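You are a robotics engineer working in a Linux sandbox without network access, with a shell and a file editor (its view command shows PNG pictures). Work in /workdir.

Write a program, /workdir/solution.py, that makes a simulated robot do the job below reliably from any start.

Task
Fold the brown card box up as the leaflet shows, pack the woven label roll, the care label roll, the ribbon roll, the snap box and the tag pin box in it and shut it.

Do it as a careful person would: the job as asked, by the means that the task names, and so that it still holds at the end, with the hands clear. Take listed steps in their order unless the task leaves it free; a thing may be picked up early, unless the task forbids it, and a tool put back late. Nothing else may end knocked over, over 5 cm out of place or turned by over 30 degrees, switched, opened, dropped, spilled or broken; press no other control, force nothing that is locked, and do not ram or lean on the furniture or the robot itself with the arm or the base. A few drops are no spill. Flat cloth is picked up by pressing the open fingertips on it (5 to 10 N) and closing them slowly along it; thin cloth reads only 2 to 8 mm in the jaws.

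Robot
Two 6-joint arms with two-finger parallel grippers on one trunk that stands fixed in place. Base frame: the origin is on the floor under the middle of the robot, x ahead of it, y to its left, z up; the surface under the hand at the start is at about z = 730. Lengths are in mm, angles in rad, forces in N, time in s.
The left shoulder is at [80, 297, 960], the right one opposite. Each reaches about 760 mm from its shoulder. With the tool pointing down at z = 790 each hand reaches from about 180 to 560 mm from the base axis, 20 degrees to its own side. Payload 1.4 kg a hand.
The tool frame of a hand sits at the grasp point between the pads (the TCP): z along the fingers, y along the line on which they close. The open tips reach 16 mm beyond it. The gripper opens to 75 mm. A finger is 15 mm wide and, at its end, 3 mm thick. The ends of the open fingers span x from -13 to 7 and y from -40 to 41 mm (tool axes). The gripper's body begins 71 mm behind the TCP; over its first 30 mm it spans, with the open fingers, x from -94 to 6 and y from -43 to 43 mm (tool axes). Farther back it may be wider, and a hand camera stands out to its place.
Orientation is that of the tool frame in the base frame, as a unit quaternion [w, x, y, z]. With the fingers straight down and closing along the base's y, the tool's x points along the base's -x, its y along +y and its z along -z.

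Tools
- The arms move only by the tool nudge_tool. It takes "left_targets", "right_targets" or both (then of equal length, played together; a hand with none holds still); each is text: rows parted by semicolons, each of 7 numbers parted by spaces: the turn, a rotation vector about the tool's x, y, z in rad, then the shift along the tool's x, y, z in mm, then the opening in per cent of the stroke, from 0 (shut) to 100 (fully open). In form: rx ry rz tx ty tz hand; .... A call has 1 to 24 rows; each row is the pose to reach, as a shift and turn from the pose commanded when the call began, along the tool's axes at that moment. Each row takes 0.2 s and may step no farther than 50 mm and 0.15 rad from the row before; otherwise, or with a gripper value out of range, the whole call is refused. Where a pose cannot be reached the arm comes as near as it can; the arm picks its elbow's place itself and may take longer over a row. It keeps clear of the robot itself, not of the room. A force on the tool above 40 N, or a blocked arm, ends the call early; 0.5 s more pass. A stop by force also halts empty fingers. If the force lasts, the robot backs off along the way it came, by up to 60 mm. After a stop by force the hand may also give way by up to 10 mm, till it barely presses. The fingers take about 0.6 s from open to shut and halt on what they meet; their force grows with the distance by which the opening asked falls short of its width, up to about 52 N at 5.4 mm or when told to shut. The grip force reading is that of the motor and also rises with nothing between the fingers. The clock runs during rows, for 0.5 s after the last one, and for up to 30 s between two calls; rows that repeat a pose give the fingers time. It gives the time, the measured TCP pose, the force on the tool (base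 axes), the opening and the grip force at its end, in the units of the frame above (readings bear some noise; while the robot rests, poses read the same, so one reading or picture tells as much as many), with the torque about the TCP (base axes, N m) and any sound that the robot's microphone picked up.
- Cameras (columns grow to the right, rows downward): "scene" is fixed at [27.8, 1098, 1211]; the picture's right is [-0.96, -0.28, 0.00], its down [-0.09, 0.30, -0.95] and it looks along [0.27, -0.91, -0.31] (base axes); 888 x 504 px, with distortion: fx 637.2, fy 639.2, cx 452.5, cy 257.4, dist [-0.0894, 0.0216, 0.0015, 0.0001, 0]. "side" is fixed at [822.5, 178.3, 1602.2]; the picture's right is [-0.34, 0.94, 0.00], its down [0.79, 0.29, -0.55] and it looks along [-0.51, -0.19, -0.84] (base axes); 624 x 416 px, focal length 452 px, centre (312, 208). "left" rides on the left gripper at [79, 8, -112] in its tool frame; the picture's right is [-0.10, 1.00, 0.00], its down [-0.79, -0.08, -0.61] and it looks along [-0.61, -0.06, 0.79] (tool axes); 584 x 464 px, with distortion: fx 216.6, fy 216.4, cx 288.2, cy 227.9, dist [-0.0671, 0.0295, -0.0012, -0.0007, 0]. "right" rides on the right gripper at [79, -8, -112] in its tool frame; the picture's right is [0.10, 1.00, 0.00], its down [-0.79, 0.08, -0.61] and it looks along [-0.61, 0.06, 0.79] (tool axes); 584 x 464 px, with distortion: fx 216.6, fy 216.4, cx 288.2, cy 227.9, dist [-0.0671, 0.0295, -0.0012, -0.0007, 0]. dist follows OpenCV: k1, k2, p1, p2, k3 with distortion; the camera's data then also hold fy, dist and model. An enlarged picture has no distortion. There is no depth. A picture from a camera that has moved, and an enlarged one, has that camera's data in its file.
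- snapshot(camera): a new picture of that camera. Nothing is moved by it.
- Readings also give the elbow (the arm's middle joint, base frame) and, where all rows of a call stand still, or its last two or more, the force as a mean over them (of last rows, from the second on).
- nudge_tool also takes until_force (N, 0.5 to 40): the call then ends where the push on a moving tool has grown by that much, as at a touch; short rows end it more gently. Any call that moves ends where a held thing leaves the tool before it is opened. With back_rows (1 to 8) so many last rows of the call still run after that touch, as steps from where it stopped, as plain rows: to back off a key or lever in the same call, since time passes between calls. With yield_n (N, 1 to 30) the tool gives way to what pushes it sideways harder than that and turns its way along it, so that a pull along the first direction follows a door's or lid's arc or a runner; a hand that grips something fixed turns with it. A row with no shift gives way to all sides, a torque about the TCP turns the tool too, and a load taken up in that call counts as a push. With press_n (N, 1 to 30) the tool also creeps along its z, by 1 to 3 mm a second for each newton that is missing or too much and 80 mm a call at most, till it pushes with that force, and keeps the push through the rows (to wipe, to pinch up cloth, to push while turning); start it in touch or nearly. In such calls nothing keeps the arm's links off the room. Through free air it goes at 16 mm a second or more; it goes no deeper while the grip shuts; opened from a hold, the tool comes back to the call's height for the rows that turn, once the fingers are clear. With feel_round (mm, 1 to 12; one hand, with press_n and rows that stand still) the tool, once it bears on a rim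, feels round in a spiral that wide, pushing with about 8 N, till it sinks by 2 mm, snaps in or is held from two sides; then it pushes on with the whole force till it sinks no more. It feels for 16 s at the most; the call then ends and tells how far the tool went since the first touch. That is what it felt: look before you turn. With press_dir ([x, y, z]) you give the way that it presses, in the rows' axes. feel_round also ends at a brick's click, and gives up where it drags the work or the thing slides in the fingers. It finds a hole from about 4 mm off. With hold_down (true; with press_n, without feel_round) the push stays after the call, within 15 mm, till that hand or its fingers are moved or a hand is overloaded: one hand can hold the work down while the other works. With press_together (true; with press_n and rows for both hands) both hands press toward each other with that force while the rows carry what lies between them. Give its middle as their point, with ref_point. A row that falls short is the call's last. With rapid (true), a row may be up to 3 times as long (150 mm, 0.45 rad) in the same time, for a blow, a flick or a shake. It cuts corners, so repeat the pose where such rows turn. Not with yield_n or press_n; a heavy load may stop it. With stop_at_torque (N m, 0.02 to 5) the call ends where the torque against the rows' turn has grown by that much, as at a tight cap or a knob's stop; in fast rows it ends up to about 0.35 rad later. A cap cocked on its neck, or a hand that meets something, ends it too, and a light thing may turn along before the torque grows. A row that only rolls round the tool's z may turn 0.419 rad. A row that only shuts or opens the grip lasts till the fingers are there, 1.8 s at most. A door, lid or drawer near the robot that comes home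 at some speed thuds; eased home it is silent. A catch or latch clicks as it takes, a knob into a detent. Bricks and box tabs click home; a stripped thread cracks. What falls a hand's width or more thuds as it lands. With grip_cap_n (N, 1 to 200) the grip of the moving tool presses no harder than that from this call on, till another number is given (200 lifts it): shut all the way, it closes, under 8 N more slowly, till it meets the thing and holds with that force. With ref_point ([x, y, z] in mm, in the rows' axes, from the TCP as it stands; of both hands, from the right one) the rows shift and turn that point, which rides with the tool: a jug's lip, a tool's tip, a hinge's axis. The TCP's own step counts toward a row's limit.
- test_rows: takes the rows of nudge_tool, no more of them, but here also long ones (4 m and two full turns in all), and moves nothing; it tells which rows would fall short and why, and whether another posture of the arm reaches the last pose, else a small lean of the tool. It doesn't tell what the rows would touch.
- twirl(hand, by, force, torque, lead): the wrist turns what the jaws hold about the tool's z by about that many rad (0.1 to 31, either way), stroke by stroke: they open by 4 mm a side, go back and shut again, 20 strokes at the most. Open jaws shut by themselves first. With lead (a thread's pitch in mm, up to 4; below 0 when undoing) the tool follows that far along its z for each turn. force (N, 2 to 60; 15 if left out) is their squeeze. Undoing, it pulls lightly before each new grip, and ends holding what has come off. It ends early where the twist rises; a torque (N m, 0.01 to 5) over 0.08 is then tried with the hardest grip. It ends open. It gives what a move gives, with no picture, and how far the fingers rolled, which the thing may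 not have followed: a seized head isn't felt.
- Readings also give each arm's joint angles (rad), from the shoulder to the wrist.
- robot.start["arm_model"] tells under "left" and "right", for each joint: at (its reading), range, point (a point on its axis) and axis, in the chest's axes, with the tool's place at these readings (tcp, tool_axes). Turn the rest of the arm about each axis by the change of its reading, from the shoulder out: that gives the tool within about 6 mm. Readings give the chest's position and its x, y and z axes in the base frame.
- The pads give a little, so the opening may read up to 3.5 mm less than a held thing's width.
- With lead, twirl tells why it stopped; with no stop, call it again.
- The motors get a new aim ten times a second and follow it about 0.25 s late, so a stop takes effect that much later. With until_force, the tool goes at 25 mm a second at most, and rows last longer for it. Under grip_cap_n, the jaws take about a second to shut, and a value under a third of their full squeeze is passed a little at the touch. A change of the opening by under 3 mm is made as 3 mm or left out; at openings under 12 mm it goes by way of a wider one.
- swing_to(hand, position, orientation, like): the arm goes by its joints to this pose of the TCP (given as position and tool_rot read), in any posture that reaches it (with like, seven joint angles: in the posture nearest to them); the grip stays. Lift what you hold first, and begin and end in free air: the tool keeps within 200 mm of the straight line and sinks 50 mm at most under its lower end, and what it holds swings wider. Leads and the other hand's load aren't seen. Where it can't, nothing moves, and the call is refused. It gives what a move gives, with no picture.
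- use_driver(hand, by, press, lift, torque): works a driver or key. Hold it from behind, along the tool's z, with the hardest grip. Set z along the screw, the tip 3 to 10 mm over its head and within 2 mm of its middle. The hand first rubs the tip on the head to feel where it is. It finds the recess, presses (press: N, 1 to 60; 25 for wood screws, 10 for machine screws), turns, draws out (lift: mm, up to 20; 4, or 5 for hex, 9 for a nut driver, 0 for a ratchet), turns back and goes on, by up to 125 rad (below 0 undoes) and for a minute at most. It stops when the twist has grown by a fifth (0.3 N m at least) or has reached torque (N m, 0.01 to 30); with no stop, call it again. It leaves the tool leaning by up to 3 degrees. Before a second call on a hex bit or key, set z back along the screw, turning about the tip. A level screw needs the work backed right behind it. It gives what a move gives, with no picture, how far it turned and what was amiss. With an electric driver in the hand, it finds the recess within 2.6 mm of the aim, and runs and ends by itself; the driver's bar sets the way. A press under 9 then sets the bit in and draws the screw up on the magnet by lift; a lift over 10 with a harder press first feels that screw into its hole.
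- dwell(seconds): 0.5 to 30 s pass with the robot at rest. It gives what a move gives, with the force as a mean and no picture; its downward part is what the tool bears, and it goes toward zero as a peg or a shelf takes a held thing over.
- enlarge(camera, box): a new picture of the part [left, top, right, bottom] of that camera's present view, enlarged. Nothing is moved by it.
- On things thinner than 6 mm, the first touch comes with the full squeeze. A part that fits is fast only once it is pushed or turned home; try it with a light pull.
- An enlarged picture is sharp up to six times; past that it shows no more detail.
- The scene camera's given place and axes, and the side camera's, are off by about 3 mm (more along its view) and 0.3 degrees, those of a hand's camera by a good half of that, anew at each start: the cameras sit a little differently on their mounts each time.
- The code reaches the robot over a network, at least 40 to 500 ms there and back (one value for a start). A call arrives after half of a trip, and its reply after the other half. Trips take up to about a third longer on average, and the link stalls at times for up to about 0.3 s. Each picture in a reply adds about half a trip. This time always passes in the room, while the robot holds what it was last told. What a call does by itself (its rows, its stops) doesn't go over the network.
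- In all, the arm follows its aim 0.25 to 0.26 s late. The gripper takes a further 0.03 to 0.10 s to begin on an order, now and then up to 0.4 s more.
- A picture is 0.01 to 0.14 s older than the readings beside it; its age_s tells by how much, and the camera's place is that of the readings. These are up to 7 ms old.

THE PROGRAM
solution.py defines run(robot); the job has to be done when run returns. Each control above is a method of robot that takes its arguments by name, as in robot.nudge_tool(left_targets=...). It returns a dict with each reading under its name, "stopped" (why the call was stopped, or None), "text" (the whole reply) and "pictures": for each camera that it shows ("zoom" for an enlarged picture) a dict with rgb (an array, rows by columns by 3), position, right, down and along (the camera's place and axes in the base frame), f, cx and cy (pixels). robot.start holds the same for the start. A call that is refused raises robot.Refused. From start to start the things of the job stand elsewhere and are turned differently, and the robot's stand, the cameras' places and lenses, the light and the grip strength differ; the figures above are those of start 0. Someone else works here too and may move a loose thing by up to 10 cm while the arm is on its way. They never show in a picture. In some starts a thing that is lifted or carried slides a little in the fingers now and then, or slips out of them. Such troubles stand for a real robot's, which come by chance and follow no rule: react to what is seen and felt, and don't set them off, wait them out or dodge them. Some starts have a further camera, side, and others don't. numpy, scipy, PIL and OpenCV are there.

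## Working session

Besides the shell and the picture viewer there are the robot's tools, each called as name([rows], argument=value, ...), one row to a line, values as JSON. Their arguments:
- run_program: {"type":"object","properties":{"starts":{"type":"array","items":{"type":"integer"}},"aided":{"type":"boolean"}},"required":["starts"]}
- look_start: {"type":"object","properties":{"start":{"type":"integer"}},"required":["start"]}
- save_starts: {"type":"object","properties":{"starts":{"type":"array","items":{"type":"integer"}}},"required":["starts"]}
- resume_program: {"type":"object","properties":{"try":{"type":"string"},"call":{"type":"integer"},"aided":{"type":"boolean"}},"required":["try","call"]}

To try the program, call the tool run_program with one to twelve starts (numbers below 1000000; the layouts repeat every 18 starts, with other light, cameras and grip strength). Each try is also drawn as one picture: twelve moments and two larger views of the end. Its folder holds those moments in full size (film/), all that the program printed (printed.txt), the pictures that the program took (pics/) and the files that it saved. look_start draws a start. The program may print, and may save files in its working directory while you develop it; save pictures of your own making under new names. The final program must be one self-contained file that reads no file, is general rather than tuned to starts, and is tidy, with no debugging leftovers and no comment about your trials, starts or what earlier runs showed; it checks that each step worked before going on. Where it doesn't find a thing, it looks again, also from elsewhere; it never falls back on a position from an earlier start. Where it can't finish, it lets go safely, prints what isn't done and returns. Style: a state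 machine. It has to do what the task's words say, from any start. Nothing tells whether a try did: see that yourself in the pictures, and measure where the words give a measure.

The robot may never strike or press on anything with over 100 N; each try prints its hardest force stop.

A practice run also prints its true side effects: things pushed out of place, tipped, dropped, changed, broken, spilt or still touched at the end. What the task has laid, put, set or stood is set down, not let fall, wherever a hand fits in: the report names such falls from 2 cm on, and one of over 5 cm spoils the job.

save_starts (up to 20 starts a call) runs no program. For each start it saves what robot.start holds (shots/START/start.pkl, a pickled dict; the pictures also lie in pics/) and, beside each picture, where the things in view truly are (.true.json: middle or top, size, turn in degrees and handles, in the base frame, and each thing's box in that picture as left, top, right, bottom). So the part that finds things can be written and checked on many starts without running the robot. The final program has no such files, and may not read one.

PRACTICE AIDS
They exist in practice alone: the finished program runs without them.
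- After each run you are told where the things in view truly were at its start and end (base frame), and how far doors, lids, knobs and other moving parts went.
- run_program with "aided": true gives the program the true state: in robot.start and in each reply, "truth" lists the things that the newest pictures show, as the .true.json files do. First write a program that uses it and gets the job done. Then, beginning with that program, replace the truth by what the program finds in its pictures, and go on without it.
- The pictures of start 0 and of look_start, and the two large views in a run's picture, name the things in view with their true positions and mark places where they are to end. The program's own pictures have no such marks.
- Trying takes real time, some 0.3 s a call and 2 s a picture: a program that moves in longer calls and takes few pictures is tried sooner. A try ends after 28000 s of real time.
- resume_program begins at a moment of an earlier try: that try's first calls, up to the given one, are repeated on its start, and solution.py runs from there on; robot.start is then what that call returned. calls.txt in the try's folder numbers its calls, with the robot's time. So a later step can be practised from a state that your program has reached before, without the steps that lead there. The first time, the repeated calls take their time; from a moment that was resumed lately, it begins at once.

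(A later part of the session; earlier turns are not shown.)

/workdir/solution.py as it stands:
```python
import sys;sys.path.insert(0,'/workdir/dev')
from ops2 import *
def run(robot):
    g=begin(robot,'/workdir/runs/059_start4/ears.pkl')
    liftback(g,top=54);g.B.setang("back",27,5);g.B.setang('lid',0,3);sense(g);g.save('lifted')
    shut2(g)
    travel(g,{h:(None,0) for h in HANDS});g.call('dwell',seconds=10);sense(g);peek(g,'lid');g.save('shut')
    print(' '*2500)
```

```bash
cd /workdir; cat src/6_folding.py
```

```text
"§ Folding"
"# A grip says where along a crease a hand works, how it leans along the crease (a tangent), and which of its two possible rolls it has."
Grip=namedtuple('Grip','station lean roll')
"# For a panel that is prised off the table: its depth, the moment that folds it (N mm), and the places along its crease to work at."
Leaf=namedtuple('Leaf','depth moment stations')
LEAVES={'right side':Leaf(45.2,250,(-25,0,25)),'left side':Leaf(45.2,250,(-25,0,25)),'right wing':Leaf(36.5,195,(0,13,26)),'left wing':Leaf(36.5,195,(0,-13,-26)),'flap':Leaf(36.7,230,(-55,-25,0,25,55))}
LEANS=(-0.3,-0.15,0,0.15,0.3)
def grips(stations,leans=LEANS): return[Grip(*values) for values in product(stations,leans,(1,-1))]
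def grip_cost(grip): return 80*grip.lean**2+abs(grip.station)/15
def finger(crease,grip,x,z,force=None,width=0,tilt=0,outer=False):
    """The step that puts one fingertip's inner edge at (x, z) in a crease's frame, pushing with force (x, z).

    The finger is the one nearer to the parent panel's middle, or else the outer one.
    """
    along=unit([tilt,grip.lean,-1]);closing=unit(np.array([1,0,0])-along*along[0])
    edge=np.array([x,grip.station,z+6*abs(grip.lean)]);centre=edge+closing*width/2*(-1 if outer else 1)
    pose=crease@axes_frame(grip.roll*closing,along,centre-16*along)
    force=None if force is None else crease[:3,:3]@[force[0],0,force[1]]
    return Step(pose,width,force,apply(crease,[x,grip.station,z]))
def astride(crease,grip,angle,depth,width,offset=0):
    """The step with the jaws astride a panel that stands at an angle, the TCP at depth from its crease."""
    c,s=cos_sin(angle);normal=np.array([-s,0,c])
    centre=depth*np.array([c,0,s])+[0,grip.station,0]+offset*normal
    return Step(crease@axes_frame(grip.roll*normal,-unit([c,grip.lean,s]),centre),width)
def slide_box(cell,goal):
    """Slide and turn the box towards a pose, with one fingertip pressed on each of its ends."""
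    belief=cell.belief;flat=belief.angle('front')<4
    fronts=product((-55,0,55),(-140,) if flat else(-20,15));backs=product((-45,0,45),(165,200))
    ends=[(list(fronts),9 if flat else 6),(list(backs),9 if flat else 12)]
    def way(choice,start,end,n):
        spot,hand,out,side,force=choice;poses=np.linspace(start,end,n)
        return[pressing(leaning(hand,apply(box_frame(pose),[*spot,HALF_CARD]),out,MIRROR[hand]*side),force) for pose in poses]
    def key_steps(choice):
        steps=way(choice,start,end,2);return steps+[steps[0].up(60)]
    start=belief.part('box');change=np.r_[goal[:2]-start[:2],wrap(goal[2]-start[2])];obstacles=belief.standing()
    for part in(1,0.6,0.3):
        end=start+part*change;options=[[],[]]
        for found,(spots,force) in zip(options,ends):
            spots=[spot for spot in spots if min(apply(box_frame(pose),[*spot,0])[0] for pose in(start,end))>cell.near_edge+10]
            for hand in HANDS:
                choices=[c for c in product(spots,[hand],(0,0.25,0.5),(0,0.25),[force]) if cell.rate(hand,key_steps(c)[::2],obstacles)[0]>3]
                found+=cell.options(choices,key_steps,lambda c:abs(c[0][0])/10+(10*c[2]+5*c[3])-abs(c[0][1])/10,(),[hand])
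            found.sort(key=lambda option:-option.value)
        if all(found and found[0].slack>5 for found in options): break
    choices={option.hand:option.choice for option in cell.team(*options)[:2]}
    cell.travel({hand:key_steps(choice)[-1] for hand,choice in choices.items()});cell.look(*HANDS)
    start=belief.part('box');n=int(max(np.hypot(*(end-start)[:2])/14,abs(end-start)[2]/0.06))+3
    ways={hand:way(choice,start,end,n) for hand,choice in choices.items()};drag={}
    cell.move_both({hand:[steps[0].up(10),steps[0].slack(),steps[0]] for hand,steps in ways.items()},hold=1)
    for hand,steps in ways.items():
        run=tip_of(steps[-1].pose)-tip_of(steps[0].pose);drag[hand]=0.42*choices[hand][-1]*run/max(np.linalg.norm(run),25)
    cell.move_both({hand:[step.adding(drag[hand]) for step in steps[1:]] for hand,steps in ways.items()},150,hold=1)
    for _ in range(3):
        lags={hand:(tip_of(ways[hand][-1].pose)-tip_of(cell.pose(hand)))[:2] for hand in HANDS}
        if max(map(np.linalg.norm,lags.values()))<9: break
        for hand in HANDS:
            give=compliance(hand,cell.joints(hand),tip_of(cell.pose(hand)))[:2,:2]
            drag[hand][:2]+=0.8*np.linalg.solve(give,lags[hand])
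            drag[hand]*=min(1,0.7*choices[hand][-1]/np.linalg.norm(drag[hand]))
        cell.move_both({hand:[ways[hand][-1].adding(drag[hand])] for hand in HANDS},hold=1)
    release={}
    for hand in HANDS:
        pose=raised(cell.pose(hand),ways[hand][-1].pose[2,3]-cell.pose(hand)[2,3]);press=pressing(pose,choices[hand][-1])
        cell.wanted[hand]=cell.wanted[hand]._replace(q=belief.motor_angles(hand,pose))
        release[hand]=[press,press,press.slack(),press.up(10),press.up(65)]
    cell.move_both(release);belief.expect('box',end,[7,7,0.05])
def prise(cell,name):
    """Break a flat panel's crease: one finger stands on its parent, the other lifts the panel's edge."""
    belief=cell.belief;crease=belief.crease(name);depth,_,stations=LEAVES[name]
    inset=min(26,68-depth);pinch=14.5 if name in SIDES else 16 if name in WINGS else 20;pivot=11
    def stand(grip,tilt,width,jaws,press=0,share=0,z=HALF_CARD):
        step=finger(crease,grip,-inset,z,(-min(4,pinch/4) if press and not jaws else 0,-press),width,np.tan(np.radians(tilt)))
        point=apply(crease,[share*width-inset,grip.station+6*np.sign(grip.lean),0])
        return step._replace(width=jaws,point=point)
    def key_steps(grip): return[stand(grip,-2,OPEN,OPEN,PRESS,0.2),stand(grip,12,62,62,PRESS),stand(grip,-2,OPEN,OPEN,z=55)]
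    plan=cell.best(cell.options(grips(stations),key_steps,lambda grip:grip_cost(grip)+120*grip.lean**2,cell.obstacles()))
    hand,grip=plan.hand,plan.choice;level=-2.3
    cell.approach(hand,stand(grip,level,OPEN,OPEN),height=55);crease=belief.crease(name)
    cell.move(hand,[stand(grip,level,OPEN,OPEN,z=10)],hold=1)
    cell.move(hand,[stand(grip,level,OPEN,OPEN),stand(grip,level,OPEN,OPEN,6,0.4)],40,hold=1)
    cell.move(hand,[stand(grip,level,OPEN,OPEN,PRESS,0.4)],40,hold=1)
    cell.move(hand,[stand(grip,level,inset+depth,0,PRESS,0.25)],40,hold=4,grip_cap_n=pinch)
    caught=cell.opening(hand);inset=float(np.clip(caught-depth,15,38))
    rock=[stand(grip,tilt,caught-tilt/4,0,PRESS) for tilt in np.linspace(level,pivot,5)[1:]]
    cell.move(hand,rock,60,0.3,hold=3);held=cell.opening(hand)>depth
    opened=rock[-1]._replace(width=OPEN)
    away=[opened,opened._replace(force=opened.force/2),stand(grip,pivot,OPEN,OPEN,5),stand(grip,pivot,OPEN,OPEN,z=10),stand(grip,0,OPEN,OPEN,z=60)]
    cell.move(hand,away,90,0.4);belief.expect(name,8*held,5)
    return held
def bend(cell,name,final):
    """Push a prised panel over to an angle, or flat on its parent, while the other hand holds the box."""
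    belief=cell.belief;crease=belief.crease(name);depth,moment,stations=LEAVES[name]
    reach=depth-11;first=max(10,belief.angle(name));width=OPEN if first<40 else 50;flatten=final>150
    def at(grip,x,z,force=None): return finger(crease,grip,x,z,force,width,-0.12,outer=True)
    def arc(grip,angle):
        m=moment*(1 if first<25 else np.clip((angle-first+15)/(0.67*first+25),0.1,1));c,s=cos_sin(angle)
        if angle<90:
            push=m*np.interp(angle,[10,50,78,90],[1.25/depth,0.95/depth,0.8/depth,0.8/reach])
            return at(grip,depth*c+HALF_CARD*s,min(depth*s-9,reach),(-push,0.3*m/depth*c))
        push=m/reach*np.interp(angle,[90,120,150],[0.82,0.7,0.3])
        return at(grip,reach*c+HALF_CARD*s,reach*s-HALF_CARD*c,(-push,m/reach*c))
    def angle_at(point):
        x,_,z=apply(inverse(crease),point)
        return np.degrees(np.arccos(min(1,(x-1.2)/depth)) if x>1.2 else np.arctan2(max(z,1),x)+HALF_CARD/reach)
    def flat(grip): return at(grip,-reach,5,(0,-21))
    def key_steps(grip):
        return[at(grip,outside,low,(-7,0)),arc(grip,100),at(grip,10,85),flat(grip) if flatten else arc(grip,final+25)]
    c,s=cos_sin(first);outside,low=max(0,depth*c)+9,np.clip(depth*s-12,0,reach)
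    moving=[NAMES[i] for i in CARRIED[name]];obstacles=cell.obstacles(skip=moving)
    choices=grips(stations)
    workers=cell.options(choices,key_steps,grip_cost,obstacles)
    if name=='flap': spots=list(product((-55,-30,0,30,55),(130,150,170)))
    else: spots=[apply(inverse(belief.box())@crease,[-x,y,0])[:2] for x in(95,135) for y in(-48,48)]
    helpers=cell.holders(spots,obstacles,0.7*moment/depth*crease[:3,0],cost_of=lambda spot:(170-spot[1])/2*(name=='flap'))
    worker,helper,_=cell.team(workers,helpers);hand,grip=worker.hand,worker.choice
    hold_down=cell.approach(hand,at(grip,outside,low),pressing(helper.choice[0]));crease=belief.crease(name)
    cell.descend(hand,[at(grip,outside,low+8),at(grip,outside,low,(0,-float(low==0)))],hold_down)
    if first<25:
        start=[at(grip,outside-9,low,(-1.25*moment/depth,0))]+[arc(grip,angle) for angle in(15,20,25,30)]
        cell.braced(hand,start,hold_down,speed=30)
    target=min(final,145);angle=swing(cell,hand,hold_down,crease,lambda angle:arc(grip,angle),angle_at,max(first,25),target)
    away=[at(grip,0,depth+8 if angle>110 else reach),at(grip,30,depth+5),at(grip,30,85)]
    if flatten and angle>target-15:
        cell.braced(hand,[arc(grip,152),flat(grip)],hold_down,speed=30,hold=5);angle=168
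        away=[at(grip,-reach,6),at(grip,-0.6*reach,reach)]+away
    cell.braced(hand,away,hold_down);cell.let_go(OTHER[hand])
    belief.expect(name,max(first,sprung_back(angle)),6)
def sprung_back(angle): return 0.6*(angle-10)
def swing(cell,hand,hold_down,crease,arc,angle_at,angle,final):
    """Swing a panel along an arc, pushing the harder the more it lags. Returns the angle that it reached."""
    extra=np.zeros(2);goal=angle
    def directions(angle):
        c,s=cos_sin(max(angle,75));return crease[:3,:3]@np.array([[-s,c],[0,0],[c,s]])
    for _ in range(int((final-angle)/20)+7):
        previous,goal=goal,min(final,max(angle+20,goal-5))
        way=np.linspace(max(min(previous,goal),angle),goal,4)[1:]
        cell.braced(hand,[arc(a).adding(directions(a)@extra) for a in way],hold_down,speed=60)
        step=arc(goal);point=cell.reached(hand,step);angle=angle_at(point)
        if angle>final-7: break
        axes=directions((angle+goal)/2);give=axes.T@compliance(hand,cell.joints(hand),point)@axes
        change=np.linalg.solve(give,axes.T@(step.point-point))*[1,0.5*(angle>35)]
        extra=np.clip(extra+change,[-6,-2.5],[6,2.5])
    return angle
"# Points on the shut fingers, from the middle of their tips."
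SHUT_FINGERS=np.array([(6-t*(12+0.85*d),y*(1.5+0.14*d),-d) for d in range(0,57,8) for t in(0,0.25,0.5,0.75,1) for y in(1,-1)])
def fold_ear(cell,name,final):
    """Sweep an ear of a standing side inwards with shut fingers."""
    belief=cell.belief;crease=belief.crease(name);depth=58 if 'front' in name else 52;reach=depth-11
    sx,sy=(1 if 'right' in name else -1),(-1 if 'front' in name else 1)
    upright=belief.crease(name,{PANELS[name].parent:90});first=belief.angle(name)
    def contact(choice,angle,crease):
        """Rotation and tip of the hand, the ear's normal, how the push would tip the side, and its lever."""
        R=rot_z(choice[1]*np.radians(angle)*sx*sy)@choice[0];c,s=cos_sin(angle)
        outward,normal=crease[:3,:3]@[c,0,s],crease[:3,:3]@[-s,0,c];up=np.sign(crease[2,1])*crease[:3,1]
        points=SHUT_FINGERS@R.T;lever,lead,height=reach+points@outward,points@normal,11+points@up
        touching=(lever<depth+2)&(height<46-np.maximum(0,lever-depth+20)/2)
        front=lead[touching].max();touching&=lead>front-0.7
        tip=crease[:3,3]+reach*outward-12*up-normal*(front+HALF_CARD);tip[2]=max(tip[2],TABLE+11)
        return R,tip,normal,c*(height/np.maximum(lever,5))[touching].max(),lever[touching].min()
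    def at(choice,angle,force=0,gap=0):
        R,tip,normal=contact(choice,angle,crease)[:3];tip=tip-gap*normal
        return Step(frame(R,tip-16*R[:,2]),0,force*normal,tip)
    def key_steps(choice):
        start=at(choice,first,gap=9).slack();return[start,at(choice,70).slack(),at(choice,final,2.5),start.up(60)]
    obstacles=cell.obstacles(skip=[name]);workers=[]
    for hand in HANDS:
        choices=[]
        for out,side,roll,follow in product((-0.15,0,0.2,0.4,0.6,0.8),(-0.4,-0.2,0,0.2,0.4),0.45*np.arange(-4,5),(0,0.4)):
            choice=(leaning(hand,apply(crease,[25,0,25]),out,side,roll)[:3,:3],follow)
            tipping=max(contact(choice,angle,upright)[3] for angle in(10,30,50))
            lever=tipping<0.8 and min(contact(choice,angle,crease)[4] for angle in(80,110,final))
            if lever>20: choices.append((*choice,4*abs(out)+6*abs(side)+25*tipping+0.3*(reach-lever)))
        workers+=cell.options(choices,key_steps,lambda choice:choice[2],obstacles,[hand])
    spots=[(-40*sx,-35*sy),(0,-35*sy),(-40*sx,0)]
    if sy<0 or belief.angle('front')<5: spots+=[(x*sx,150 if sy<0 else -95) for x in(0,-50)]
    worker,helper,_=cell.team(sorted(workers,key=lambda option:-option.value),cell.holders(spots,cell.obstacles()))
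    hand,choice=worker.hand,worker.choice
    hold_down=cell.approach(hand,at(choice,first,gap=9),pressing(helper.choice[0]));crease=belief.crease(name)
    cell.descend(hand,[at(choice,first,gap=9)],hold_down)
    stages=[[at(choice,angle,1.8) for angle in angles] for angles in(np.linspace(first,100,12),np.linspace(110,final,4))]
    cell.follow(hand,stages,tolerance=7,most=5,tries=2,speed=50);cell.stay(hand,2)
    cell.move(hand,[at(choice,115,1),at(choice,85),at(choice,55),at(choice,55).up(60)]);cell.let_go(OTHER[hand])
    belief.expect(name,sprung_back(final+5),6);belief.loosen(PANELS[name].parent,4)
def set_panel(cell,name,to,leave):
    """Take a standing panel by its faces, tilt it to one angle and leave it at another."""
    belief=cell.belief;crease=belief.crease(name);first=np.clip(belief.angle(name),75,100);depth=LEAVES[name].depth-19
    def key_steps(grip):
        start=astride(crease,grip,first,depth,34);return[start,astride(crease,grip,to,depth,3),start.up(55)]
    choices=grips(LEAVES[name].stations,(-0.5,-0.25,0,0.25,0.5))
    plan=cell.best(cell.options(choices,key_steps,lambda grip:30*grip.lean**2+abs(grip.station)/10,cell.obstacles(skip=[name])))
    hand,grip=plan.hand,plan.choice
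    cell.approach(hand,astride(crease,grip,first,depth,34),height=55);crease=belief.crease(name)
    def at(angle,width,down=0): return astride(crease,grip,angle,depth,width).adding(-down*UP)
    cell.move(hand,[at(first,34)],hold=1)
    cell.move(hand,[at(first,0)]*4+[at(to,0,2)]*3,150,grip_cap_n=20)
    cell.move(hand,[at(leave,0,1)]*2+[at(leave,30)]*3+[at(leave,30).up(60)],100)
    belief.expect(name,leave-2,3);belief.loosen('box',[6,6,0.03])
def plan_front(cell,key_steps,rows,counter):
    crease=cell.belief.crease('front');obstacles=cell.obstacles(skip=FRONT_WALL)
    workers=cell.options(grips((-15,0,15)),key_steps,grip_cost,obstacles)
    worker,helper,_=cell.team(workers,cell.holders(product((-35,0,35),rows),obstacles,counter*crease[:3,0]))
    return worker.hand,worker.choice,pressing(helper.choice[0])
def lift_front(cell,fully):
    """Push on the edge of the flat front wall: a little way to break its creases, or fully upright."""
    belief=cell.belief;crease=belief.crease('front');span,lift,shove=95.5,4.1,10.5
    def at(grip,x,z,force=None): return finger(crease,grip,x,z,force,60,-0.12,outer=True)
    def chord(grip,angle,push):
        c,s=cos_sin(angle);return at(grip,(span-1)*c,(span-1)*s-HALF_CARD,(-push,(lift*min(1,angle/17)-push*s)/c))
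    def arc(grip,angle):
        c,s=cos_sin(angle);return at(grip,(span-1)*c+2*s,0.9*(span-1)*s-4,(-lift*(1.7-0.6*s),0.3*lift*c))
    def key_steps(grip): return[at(grip,span,0,(-7,0)),arc(grip,90) if fully else chord(grip,25,shove),at(grip,span+8,60)]
    hand,grip,hold_down=plan_front(cell,key_steps,(30,45),4)
    hold_down=cell.approach(hand,at(grip,span+9,0),hold_down);crease=belief.crease('front')
    cell.descend(hand,[at(grip,span+9,8),at(grip,span+9,0,(0,-2))],hold_down)
    cell.braced(hand,[at(grip,span,0,(-5,-2))],hold_down,0.8,30,hold=1)
    if fully:
        cell.move(hand,[arc(grip,angle) for angle in range(6,61,3)],60)
        cell.follow(hand,[[arc(grip,angle) for angle in angles] for angles in((68,76,84),(88,92))],5,14);cell.stay(hand,5)
        cell.move(hand,[arc(grip,75),at(grip,55,72),at(grip,85,70),at(grip,85,125)],100)
    else:
        way=[chord(grip,angle,shove) for angle in[*np.linspace(2,25,13)]+[25]*5]
        cell.move(hand,[at(grip,span,0,(-shove,-1))]*3+way+[chord(grip,25,8)],60)
        cell.move(hand,[chord(grip,17,6),chord(grip,8,3),at(grip,span+12,8),at(grip,span+14,60)])
    cell.let_go(OTHER[hand])
    for name in FRONT_WALL: belief.expect(name,48 if fully and name=='front' else 1,5 if fully else 2)
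    for name in SIDES+EARS[:2]: belief.loosen(name,3*fully)
def front_point(angles,depth,offset=0):
    """A point (x, z) at some depth on the inner wall, and that wall's normal."""
    c,s=cos_sin(np.cumsum(angles));normal=np.array([-s[2],c[2]])
    return np.array([45,6.7,depth])@np.c_[c,s]-offset*normal,normal
def roll_front(cell):
    """Roll the inner wall over the ears, pinch it to the front wall and push its tabs home.

    Returns whether they clicked.
    """
    belief=cell.belief;crease=belief.crease('front');front,top,inner=(belief.angle(name) for name in FRONT_WALL)
    def at(grip,x,z,force=None,width=50,tilt=0): return finger(crease,grip,x,z,force,width,-tilt)
    def on(grip,angles,force,width=50):
        (x,z),normal=front_point(angles,32,2);push=normal if sum(angles)<180 else unit(normal+[0,-1])
        tilt=np.interp(sum(angles),[60,100,130,175,220],[0,0.25,0.25,0,-0.08])
        return at(grip,x+2*max(0,-normal[0]),z,force*push,width,tilt)
    outside=max(front_point((front,top,inner),47,2)[0][0],45*cos_sin(front)[0])+12
    low=front_point((front,top,inner),30)[0][1];bent=max(top+10,15)
    def key_steps(grip):
        return[at(grip,outside,low),on(grip,(91,max(bent,30),8),9.5),on(grip,(91,90,40),14,36),at(grip,outside,low+45)]
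    hand,grip,hold_down=plan_front(cell,key_steps,(20,38),3)
    hold_down=cell.approach(hand,at(grip,outside,low),hold_down,45);crease=belief.crease('front')
    cell.descend(hand,[at(grip,outside,low)],hold_down,3*crease[:3,0])
    start,end=np.array([front,top,inner]),np.array([91,bent,inner+6])
    cell.move(hand,[on(grip,start+t*(end-start),4.8*min(1,0.3+t)) for t in np.linspace(0,1,9)],60)
    cell.move(hand,[on(grip,(91,angle,inner+8),8) for angle in np.linspace(bent,90,7)],40)
    cell.move(hand,[on(grip,(91,92,max(30,inner)),8,42)],30,hold=1,grip_cap_n=25)
    cell.clicks=0
    for width in(32,26,22,18,15,12,9,6):
        cell.move(hand,[at(grip,2.5-width,np.interp(width,[9,18,32],[14,17,24]),(0,-7),width,-0.08)],30,hold=2)
    for push,squeeze in((15,15),(15,11),(18,9),(20,8)):
        if cell.clicks<2: cell.move(hand,[at(grip,-7,14,(0,-push),9,-0.08)._replace(width=6)],hold=3,grip_cap_n=squeeze)
    cell.move(hand,[at(grip,-7,14,None,9,-0.08)._replace(width=6)],hold=1)
    cell.move(hand,[at(grip,-18,14,None,30)]*4+[at(grip,-18,75,None,30)])
    latched=cell.clicks>0
    if latched:
        seat=pressing(at(grip,-3.3,47,None,0).pose,20)
        cell.move(hand,[seat.up(28)],hold=2);cell.move(hand,[seat.up(2),seat.slack()],60,hold=1)
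        cell.move(hand,[seat._replace(force=seat.force*part) for part in(0.25,0.5,0.75,1)],hold=3);cell.let_go(hand)
        for name,angle in zip(FRONT_WALL+SIDES+EARS[:2],(89.4,86,93,89.8,89.8,89.6,89.6)): belief.expect(name,angle,0.7)
    else:
        for name,angle in zip(FRONT_WALL,(50,52,55)): belief.expect(name,angle,8)
    cell.let_go(OTHER[hand])
    return latched
def lift_back(cell):
    """Lift the lid by a wing, so that the back wall's crease takes a set."""
    belief=cell.belief;highest=54
    def at(choice,angle,width=0):
        name,tilt,roll=choice;lid=min(0.55*angle,4);axes=belief.crease('back')[:3,:3]
        centre=apply(belief.crease(name,{'back':angle,'lid':lid}),[0,0,24])
        c,s=cos_sin(tilt+0.36*(angle+lid));pose=axes_frame(roll*axes[:,1],axes@[s,0,-c],centre)
        c,s=cos_sin(angle+lid-15)
        return Step(pose,width,4.2*min(1,angle/12)*axes@[-s,0,c],centre)
    def key_steps(choice): return[at(choice,0,30),at(choice,highest,30),at(choice,0,30).up(50)]
    workers=[]
    for name in WINGS:
        later=belief.standing({'back':highest,'lid':8},[name])
        found=cell.options(product([name],(-15,0,10),(1,-1)),key_steps,lambda choice:abs(choice[1])/5,cell.obstacles(skip=[name]))
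        workers+=[option for option in found if cell.rate(option.hand,key_steps(option.choice)[1:2],later)[0]>0]
    helpers=cell.holders(product((-55,-30,0,30,55),(-25,5)),cell.obstacles())
    worker,helper,_=cell.team(sorted(workers,key=lambda option:-option.value),helpers);hand,choice=worker.hand,worker.choice
    hold_down=cell.approach(hand,at(choice,0,34),pressing(helper.choice[0]),55)
    cell.descend(hand,[at(choice,0,34)],hold_down);cell.move(hand,[at(choice,0)],hold=3,grip_cap_n=18)
    cell.move(hand,[at(choice,angle) for angle in np.linspace(4,highest,15)],hold=2)
    rest=at(choice,sprung_back(highest),34).slack()
    cell.move(hand,[at(choice,0.75*highest),rest._replace(width=0),rest,rest,rest,rest.back(45)]);cell.let_go(OTHER[hand])
    belief.expect('back',27,6);belief.expect('lid',0,3);belief.expect(choice[0],90,3)
def lid_point(back,lid,depth,offset=HALF_CARD):
    """A point (x, z) at some depth on the lid's outside in the back crease's frame, and the lid's normal."""
    c,s=cos_sin(back+lid);normal=np.array([-s,c])
    return 45.1*np.array(cos_sin(back))+depth*np.array([c,s])-offset*normal,normal
class Lid:
    """The steps with which one hand pushes the lid over and the other one tucks in its flap."""
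    def __init__(self,cell):
        self.cell=cell;self.back,self.lid,self.flap=(cell.belief.angle(name) for name in('back','lid','flap'))
        self.bowed=self.lid+0.7*(15+0.67*self.lid)*(self.lid<25)
    def push(self,grip,back,lid,moment,gap=0,more=(0,0)):
        """On the lid's outside; past upright the jaws open, so that the rear finger backs the back wall."""
        crease=self.cell.belief.crease('back')
        if back+lid<75:
            (x,z),normal=lid_point(back,lid,123);force=moment/123*unit(normal*[1,0.5])*(1+0.8*normal[1])
            return finger(crease,grip,x+gap-1,z-27,force,0,-0.35)
        over=np.clip((back+lid-100)/27,0,1);depth=100-30*over;(x,z),normal=lid_point(back,lid,depth)
        force=moment/depth*(normal-[0,0.45*abs(normal[0])*over])*[1-0.4*over,1]+more
        return finger(crease,grip,x+gap+3,z,force,OPEN*over,-0.35-0.23*over)
    def rise(self,grip):
        angles=np.linspace(self.back,90,int((90-self.back)/4)+2);shares=np.minimum(1,(angles-self.back+6)/(0.67*self.back+15))
        return[self.push(grip,back,self.lid+share*(self.bowed-self.lid),300*share) for back,share in zip(angles,shares)]
    def tuck(self,grip,lid,flap,gap=0,load=1):
        c,s=cos_sin(90+lid+flap);normal=np.array([-s,c])
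        x,z=lid_point(90,lid,123,0)[0]+27*np.array([c,s])-(HALF_CARD+gap)*normal
        force=max(0,220/27*(flap-self.flap+15)/(0.67*self.flap+25)-1)*load*(gap==0)
        return finger(self.cell.belief.crease('back'),grip,x-3,max(z,49),force*normal,0,0.45)
    def hold_down(self,grip,force=20):
        """On top of the front wall, leaning away from the lid."""
        return finger(self.cell.belief.crease('back'),grip,-129.5,46.5,(0,-force),0,0.55)
    def take_up(self,shutting):
        """Plan both hands, hover, look and come down. Returns the pushing hand and both grips."""
        cell=self.cell;counter=5*cell.belief.crease('back')[:3,0]
        def pushes(grip):
            steps=[self.push(grip,self.back,self.lid,0,12),self.push(grip,90,self.bowed,300)]
            return[self.push(grip,90,88,370,0,(0,-12)),self.push(grip,90,37,370)]*shutting+steps
        def holds(grip):
            steps=[self.tuck(grip,66,self.flap,14),self.tuck(grip,66,106),self.tuck(grip,75,104)]
            return[self.hold_down(grip).adding(counter)]+steps*shutting
        leans=(-0.3,0,0.3);swept=[cell.obstacles({'back':91,'lid':lid},FRONT_WALL) for lid in((30,50) if shutting else(15,))]
        workers=cell.options(grips((-60,-30,0,30,60),leans),pushes,grip_cost,cell.obstacles(skip=COVER),alone=int(shutting))
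        worker,helper,_=cell.team(workers,cell.options(grips((-40,-20,0,20,40),leans),holds,grip_cost,np.vstack(swept)))
        hand,grip,hold=worker.hand,worker.choice,helper.choice
        cell.travel({hand:self.push(grip,self.back,self.lid,0,25).up(70),OTHER[hand]:self.hold_down(hold).up(55)});cell.look(*HANDS)
        cell.descend(hand,[self.push(grip,self.back,self.lid,0,gap) for gap in(20,4)],self.hold_down(hold))
        cell.braced(hand,self.rise(grip),self.hold_down(hold),1.8)
        return hand,grip,hold
    def raise_back(self):
        """Stand the back wall up. It leans out again until the lid holds it."""
        cell=self.cell;hand,grip,hold=self.take_up(False);cell.stay(hand,5)
        clear=self.push(grip,44,8,0,22)
        cell.braced(hand,[self.push(grip,70,8,150),self.push(grip,50,6,0),clear,clear.up(70)],self.hold_down(hold),1.8,100)
        cell.let_go(OTHER[hand]);cell.belief.expect('back',46,4);cell.belief.expect('lid',1,3)
    def shut(self):
        """Push the lid over, bend its flap in behind the front wall, and press it home."""
        cell=self.cell;belief=cell.belief;hand,grip,hold=self.take_up(True);helper=OTHER[hand]
        for first,last,share,press in((self.bowed,30,1.2,20),(max(34,self.bowed),50,1,15)):
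            if first<last:
                way=[self.push(grip,90,lid,345) for lid in np.linspace(first,last,6)]
                cell.braced(hand,way,self.hold_down(hold,press),share,60)
        cell.move(helper,[self.hold_down(hold,2),self.hold_down(hold).up(8),self.tuck(hold,66,self.flap,30)])
        cell.move(hand,[self.push(grip,90,lid,350) for lid in(54,58,62,66)],60)
        belief.expect('back',90.5,1);belief.expect('lid',66,5)
        cell.settle_on([cell.snapshot(helper)],0.2)
        cell.move(helper,[self.tuck(hold,66,self.flap,gap) for gap in(14,3)],60)
        stages=[([66]*4,np.linspace(self.flap,88,4),0,1),([66]*3,(94,100,106),0,1),((69,72,75),(105,104,104),3,1),((78,81,84),(102,100,100),7,1),((86,88),(95,92),10,0.3)]
        for lids,flaps,down,load in stages:
            tucks=[self.tuck(hold,lid,flap,0,load) for lid,flap in zip(lids,flaps)]
            counters=[(-0.8*tuck.force@belief.crease('back')[:3,0],-down) for tuck in tucks]
            pushes=[self.push(grip,90,lid,300,0,counter) for lid,counter in zip(lids,counters)]
            cell.move_both({helper:tucks,hand:pushes},60,hold=1)
        away=[self.tuck(hold,75,90,15),self.tuck(hold,75,90,40).up(40)]
        cell.move_both({helper:away,hand:[self.push(grip,90,91,370,0,(0,-13))]},70,hold=4)
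        free=Step(frame(p=4*belief.crease('back')[:3,0])@cell.aim(hand))
        cell.move(hand,[free,free.back(20),free.back(90)],50)
        for name,angle in(('back',88),('lid',92),('flap',87)): belief.expect(name,angle,2)
```

```bash
cd /workdir; cat dev/dry.py; cat dev/log.sh; cat dev/layouts.py
```

```text
"""dry run: python3 dev/dry.py START  (kinematics only, no physics, no fits)"""
import sys,os,json,glob,runpy,pickle
sys.path.insert(0,'/workdir/dev')
import core
from core import *
class Fake:
    class Refused(Exception): pass
    def __init__(s,n):
        s.start=pickle.load(open(f'/workdir/shots/{n}/start.pkl','rb'))
        s.start['truth']=sum([json.load(open(f))['things'] for f in glob.glob(f'/workdir/shots/{n}/pics/*.true.json')],[])
        s.T={h:readT(s.start,h) for h in HANDS};s.g={h:75 for h in HANDS};s.t=0
    def rep(s):
        r={'stopped':None,'text':'t: 0','t':s.t,'truth':s.start['truth'],'pictures':{}}
        for h in HANDS:
            q=ik(h,s.T[h]);q=np.zeros(6) if q is None else q
            r.update({h+'_position':s.T[h][:3,3].tolist(),h+'_tool_rot':quat(s.T[h][:3,:3]),h+'_joint angles':np.insert(q,2,0).tolist(),h+'_contact_force':[0,0,0],h+'_ft_torque':[0,0,0],h+'_grip_force':0,h+'_gripper_width':s.g[h]})
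        return r
    def nudge_tool(s,**k):
        for h in HANDS:
            if h+'_targets' in k:
                R=[np.array(x.split(),float) for x in k[h+'_targets'].split(';')];assert len(R)<=24
                s.T[h]=s.T[h]@expT(R[-1][:6]);s.g[h]=R[-1][6]*.75 or max(3,s.g[h]-8)
        return s.rep()
    def swing_to(s,hand,position,orientation,like=None): s.T[hand]=T_(Rot.from_quat(np.roll(orientation,-1)).as_matrix(),position);return s.rep()
    def dwell(s,**k): return s.rep()
    def test_rows(s,**k): return {'text':''}
    def snapshot(s,camera): return {'pictures':{camera:dict(s.start['pictures'][camera])},'truth':s.start['truth']}
    def enlarge(s,camera,box): return {'pictures':{'zoom':dict(s.start['pictures'][camera])},'truth':s.start['truth']}
core.Belief.fit=lambda s,*a,**k:(1,100,s.x)
_cmd=core.Rig.command
core.Rig.command=lambda s,h,q,push,most=0:fk(h,q)
import xp
def _sync(g,t): pass
xp.sync=_sync
core.Rig.settle=lambda s,*a,**k:0
os.makedirs('/tmp/dry',exist_ok=True);os.chdir('/tmp/dry')
import io,contextlib
f=Fake(int(sys.argv[1]));o=io.StringIO()
_init=core.Rig.__init__
def init(s,robot,state=None):
    _init(s,robot,state)
    if state: f.T=dict(s.cmd);s.r=f.rep()
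core.Rig.__init__=init
try:
    with contextlib.redirect_stdout(o): runpy.run_path('/workdir/solution.py')['run'](f)
    print('\n'.join(l for l in o.getvalue().split('\n') if 'score' in l or 'route' in l));print('dry ok')
except Exception:
    import traceback;print(o.getvalue()[-300:]);print(''.join(traceback.format_exc().splitlines(True)[-14:]))
#!/bin/bash
# compact view of the newest run's log
d=$(ls -d /workdir/runs/* | tail -1); sed -E "s/'//g; s/ +/ /g; s/\[ /[/g; s/\.0([],}])/\1/g" $d/printed.txt | cut -c1-${1:-150}
import sys,json,glob;sys.path.insert(0,'/workdir/dev')
from vis import *
def things(n):
    o={}
    for f in sorted(glob.glob(f'/workdir/shots/{n}/pics/*.true.json')):
        for t in json.load(open(f))['things']: o[t['name']]=t
    return o
if __name__=='__main__':
    ims=[];names={}
    for n in range(18):
        o=things(n);im=np.full((260,400,3),255,np.uint8);px=lambda P:np.round(np.c_[200-np.array(P)[:,1]/3.2,290-np.array(P)[:,0]/3.2]).astype(np.int32)
        T=boxT(list(o.values()));W=T_(Rz(np.radians(185 if n!=11 else -5)),[390,15 if n!=11 else -15,0])
        for M,c in((W,(200,200,200)),(T,(30,90,160))):
            for k in NAMES: cv2.polylines(im,[px(app(M,np.c_[PANELS[k][3],np.zeros(len(PANELS[k][3]))]))],True,c,1)
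        for k,t in o.items():
            if k.startswith('brown'): continue
            names.setdefault(k,[]).append(t.get('size'))
            c=t.get('centre') or t.get('top');s=t.get('size',[20,20]);R=Rz(np.radians(t.get('yaw',0)))
            col={'woven label roll':(0,0,0),'care label roll':(150,150,0),'ribbon roll':(0,0,255),'snap box':(255,0,0),'tag pin box':(0,160,0)}.get(k)
            P=px(np.array([[a*s[0]/2,b*s[1]/2,0] for a,b in((1,1),(1,-1),(-1,-1),(-1,1))])@R.T+c)
            cv2.fillPoly(im,[P],col) if col else cv2.polylines(im,[P],True,(255,0,255),1)
        for y in(300,-300): cv2.circle(im,tuple(px([[60,y]])[0].tolist()),int(486/3.2),(200,230,200))
        cv2.putText(im,str(n),(3,20),0,.7,(0,0,0),2);cv2.rectangle(im,(0,0),(399,259),0);ims.append(im)
    cv2.imwrite('v/layouts.png',np.vstack([np.hstack(ims[i:i+4]+[ims[0]*0]*(4-len(ims[i:i+4]))) for i in range(0,18,4)]))
    for k,v in names.items(): print(k,len(v),v[0],v[-1])
```

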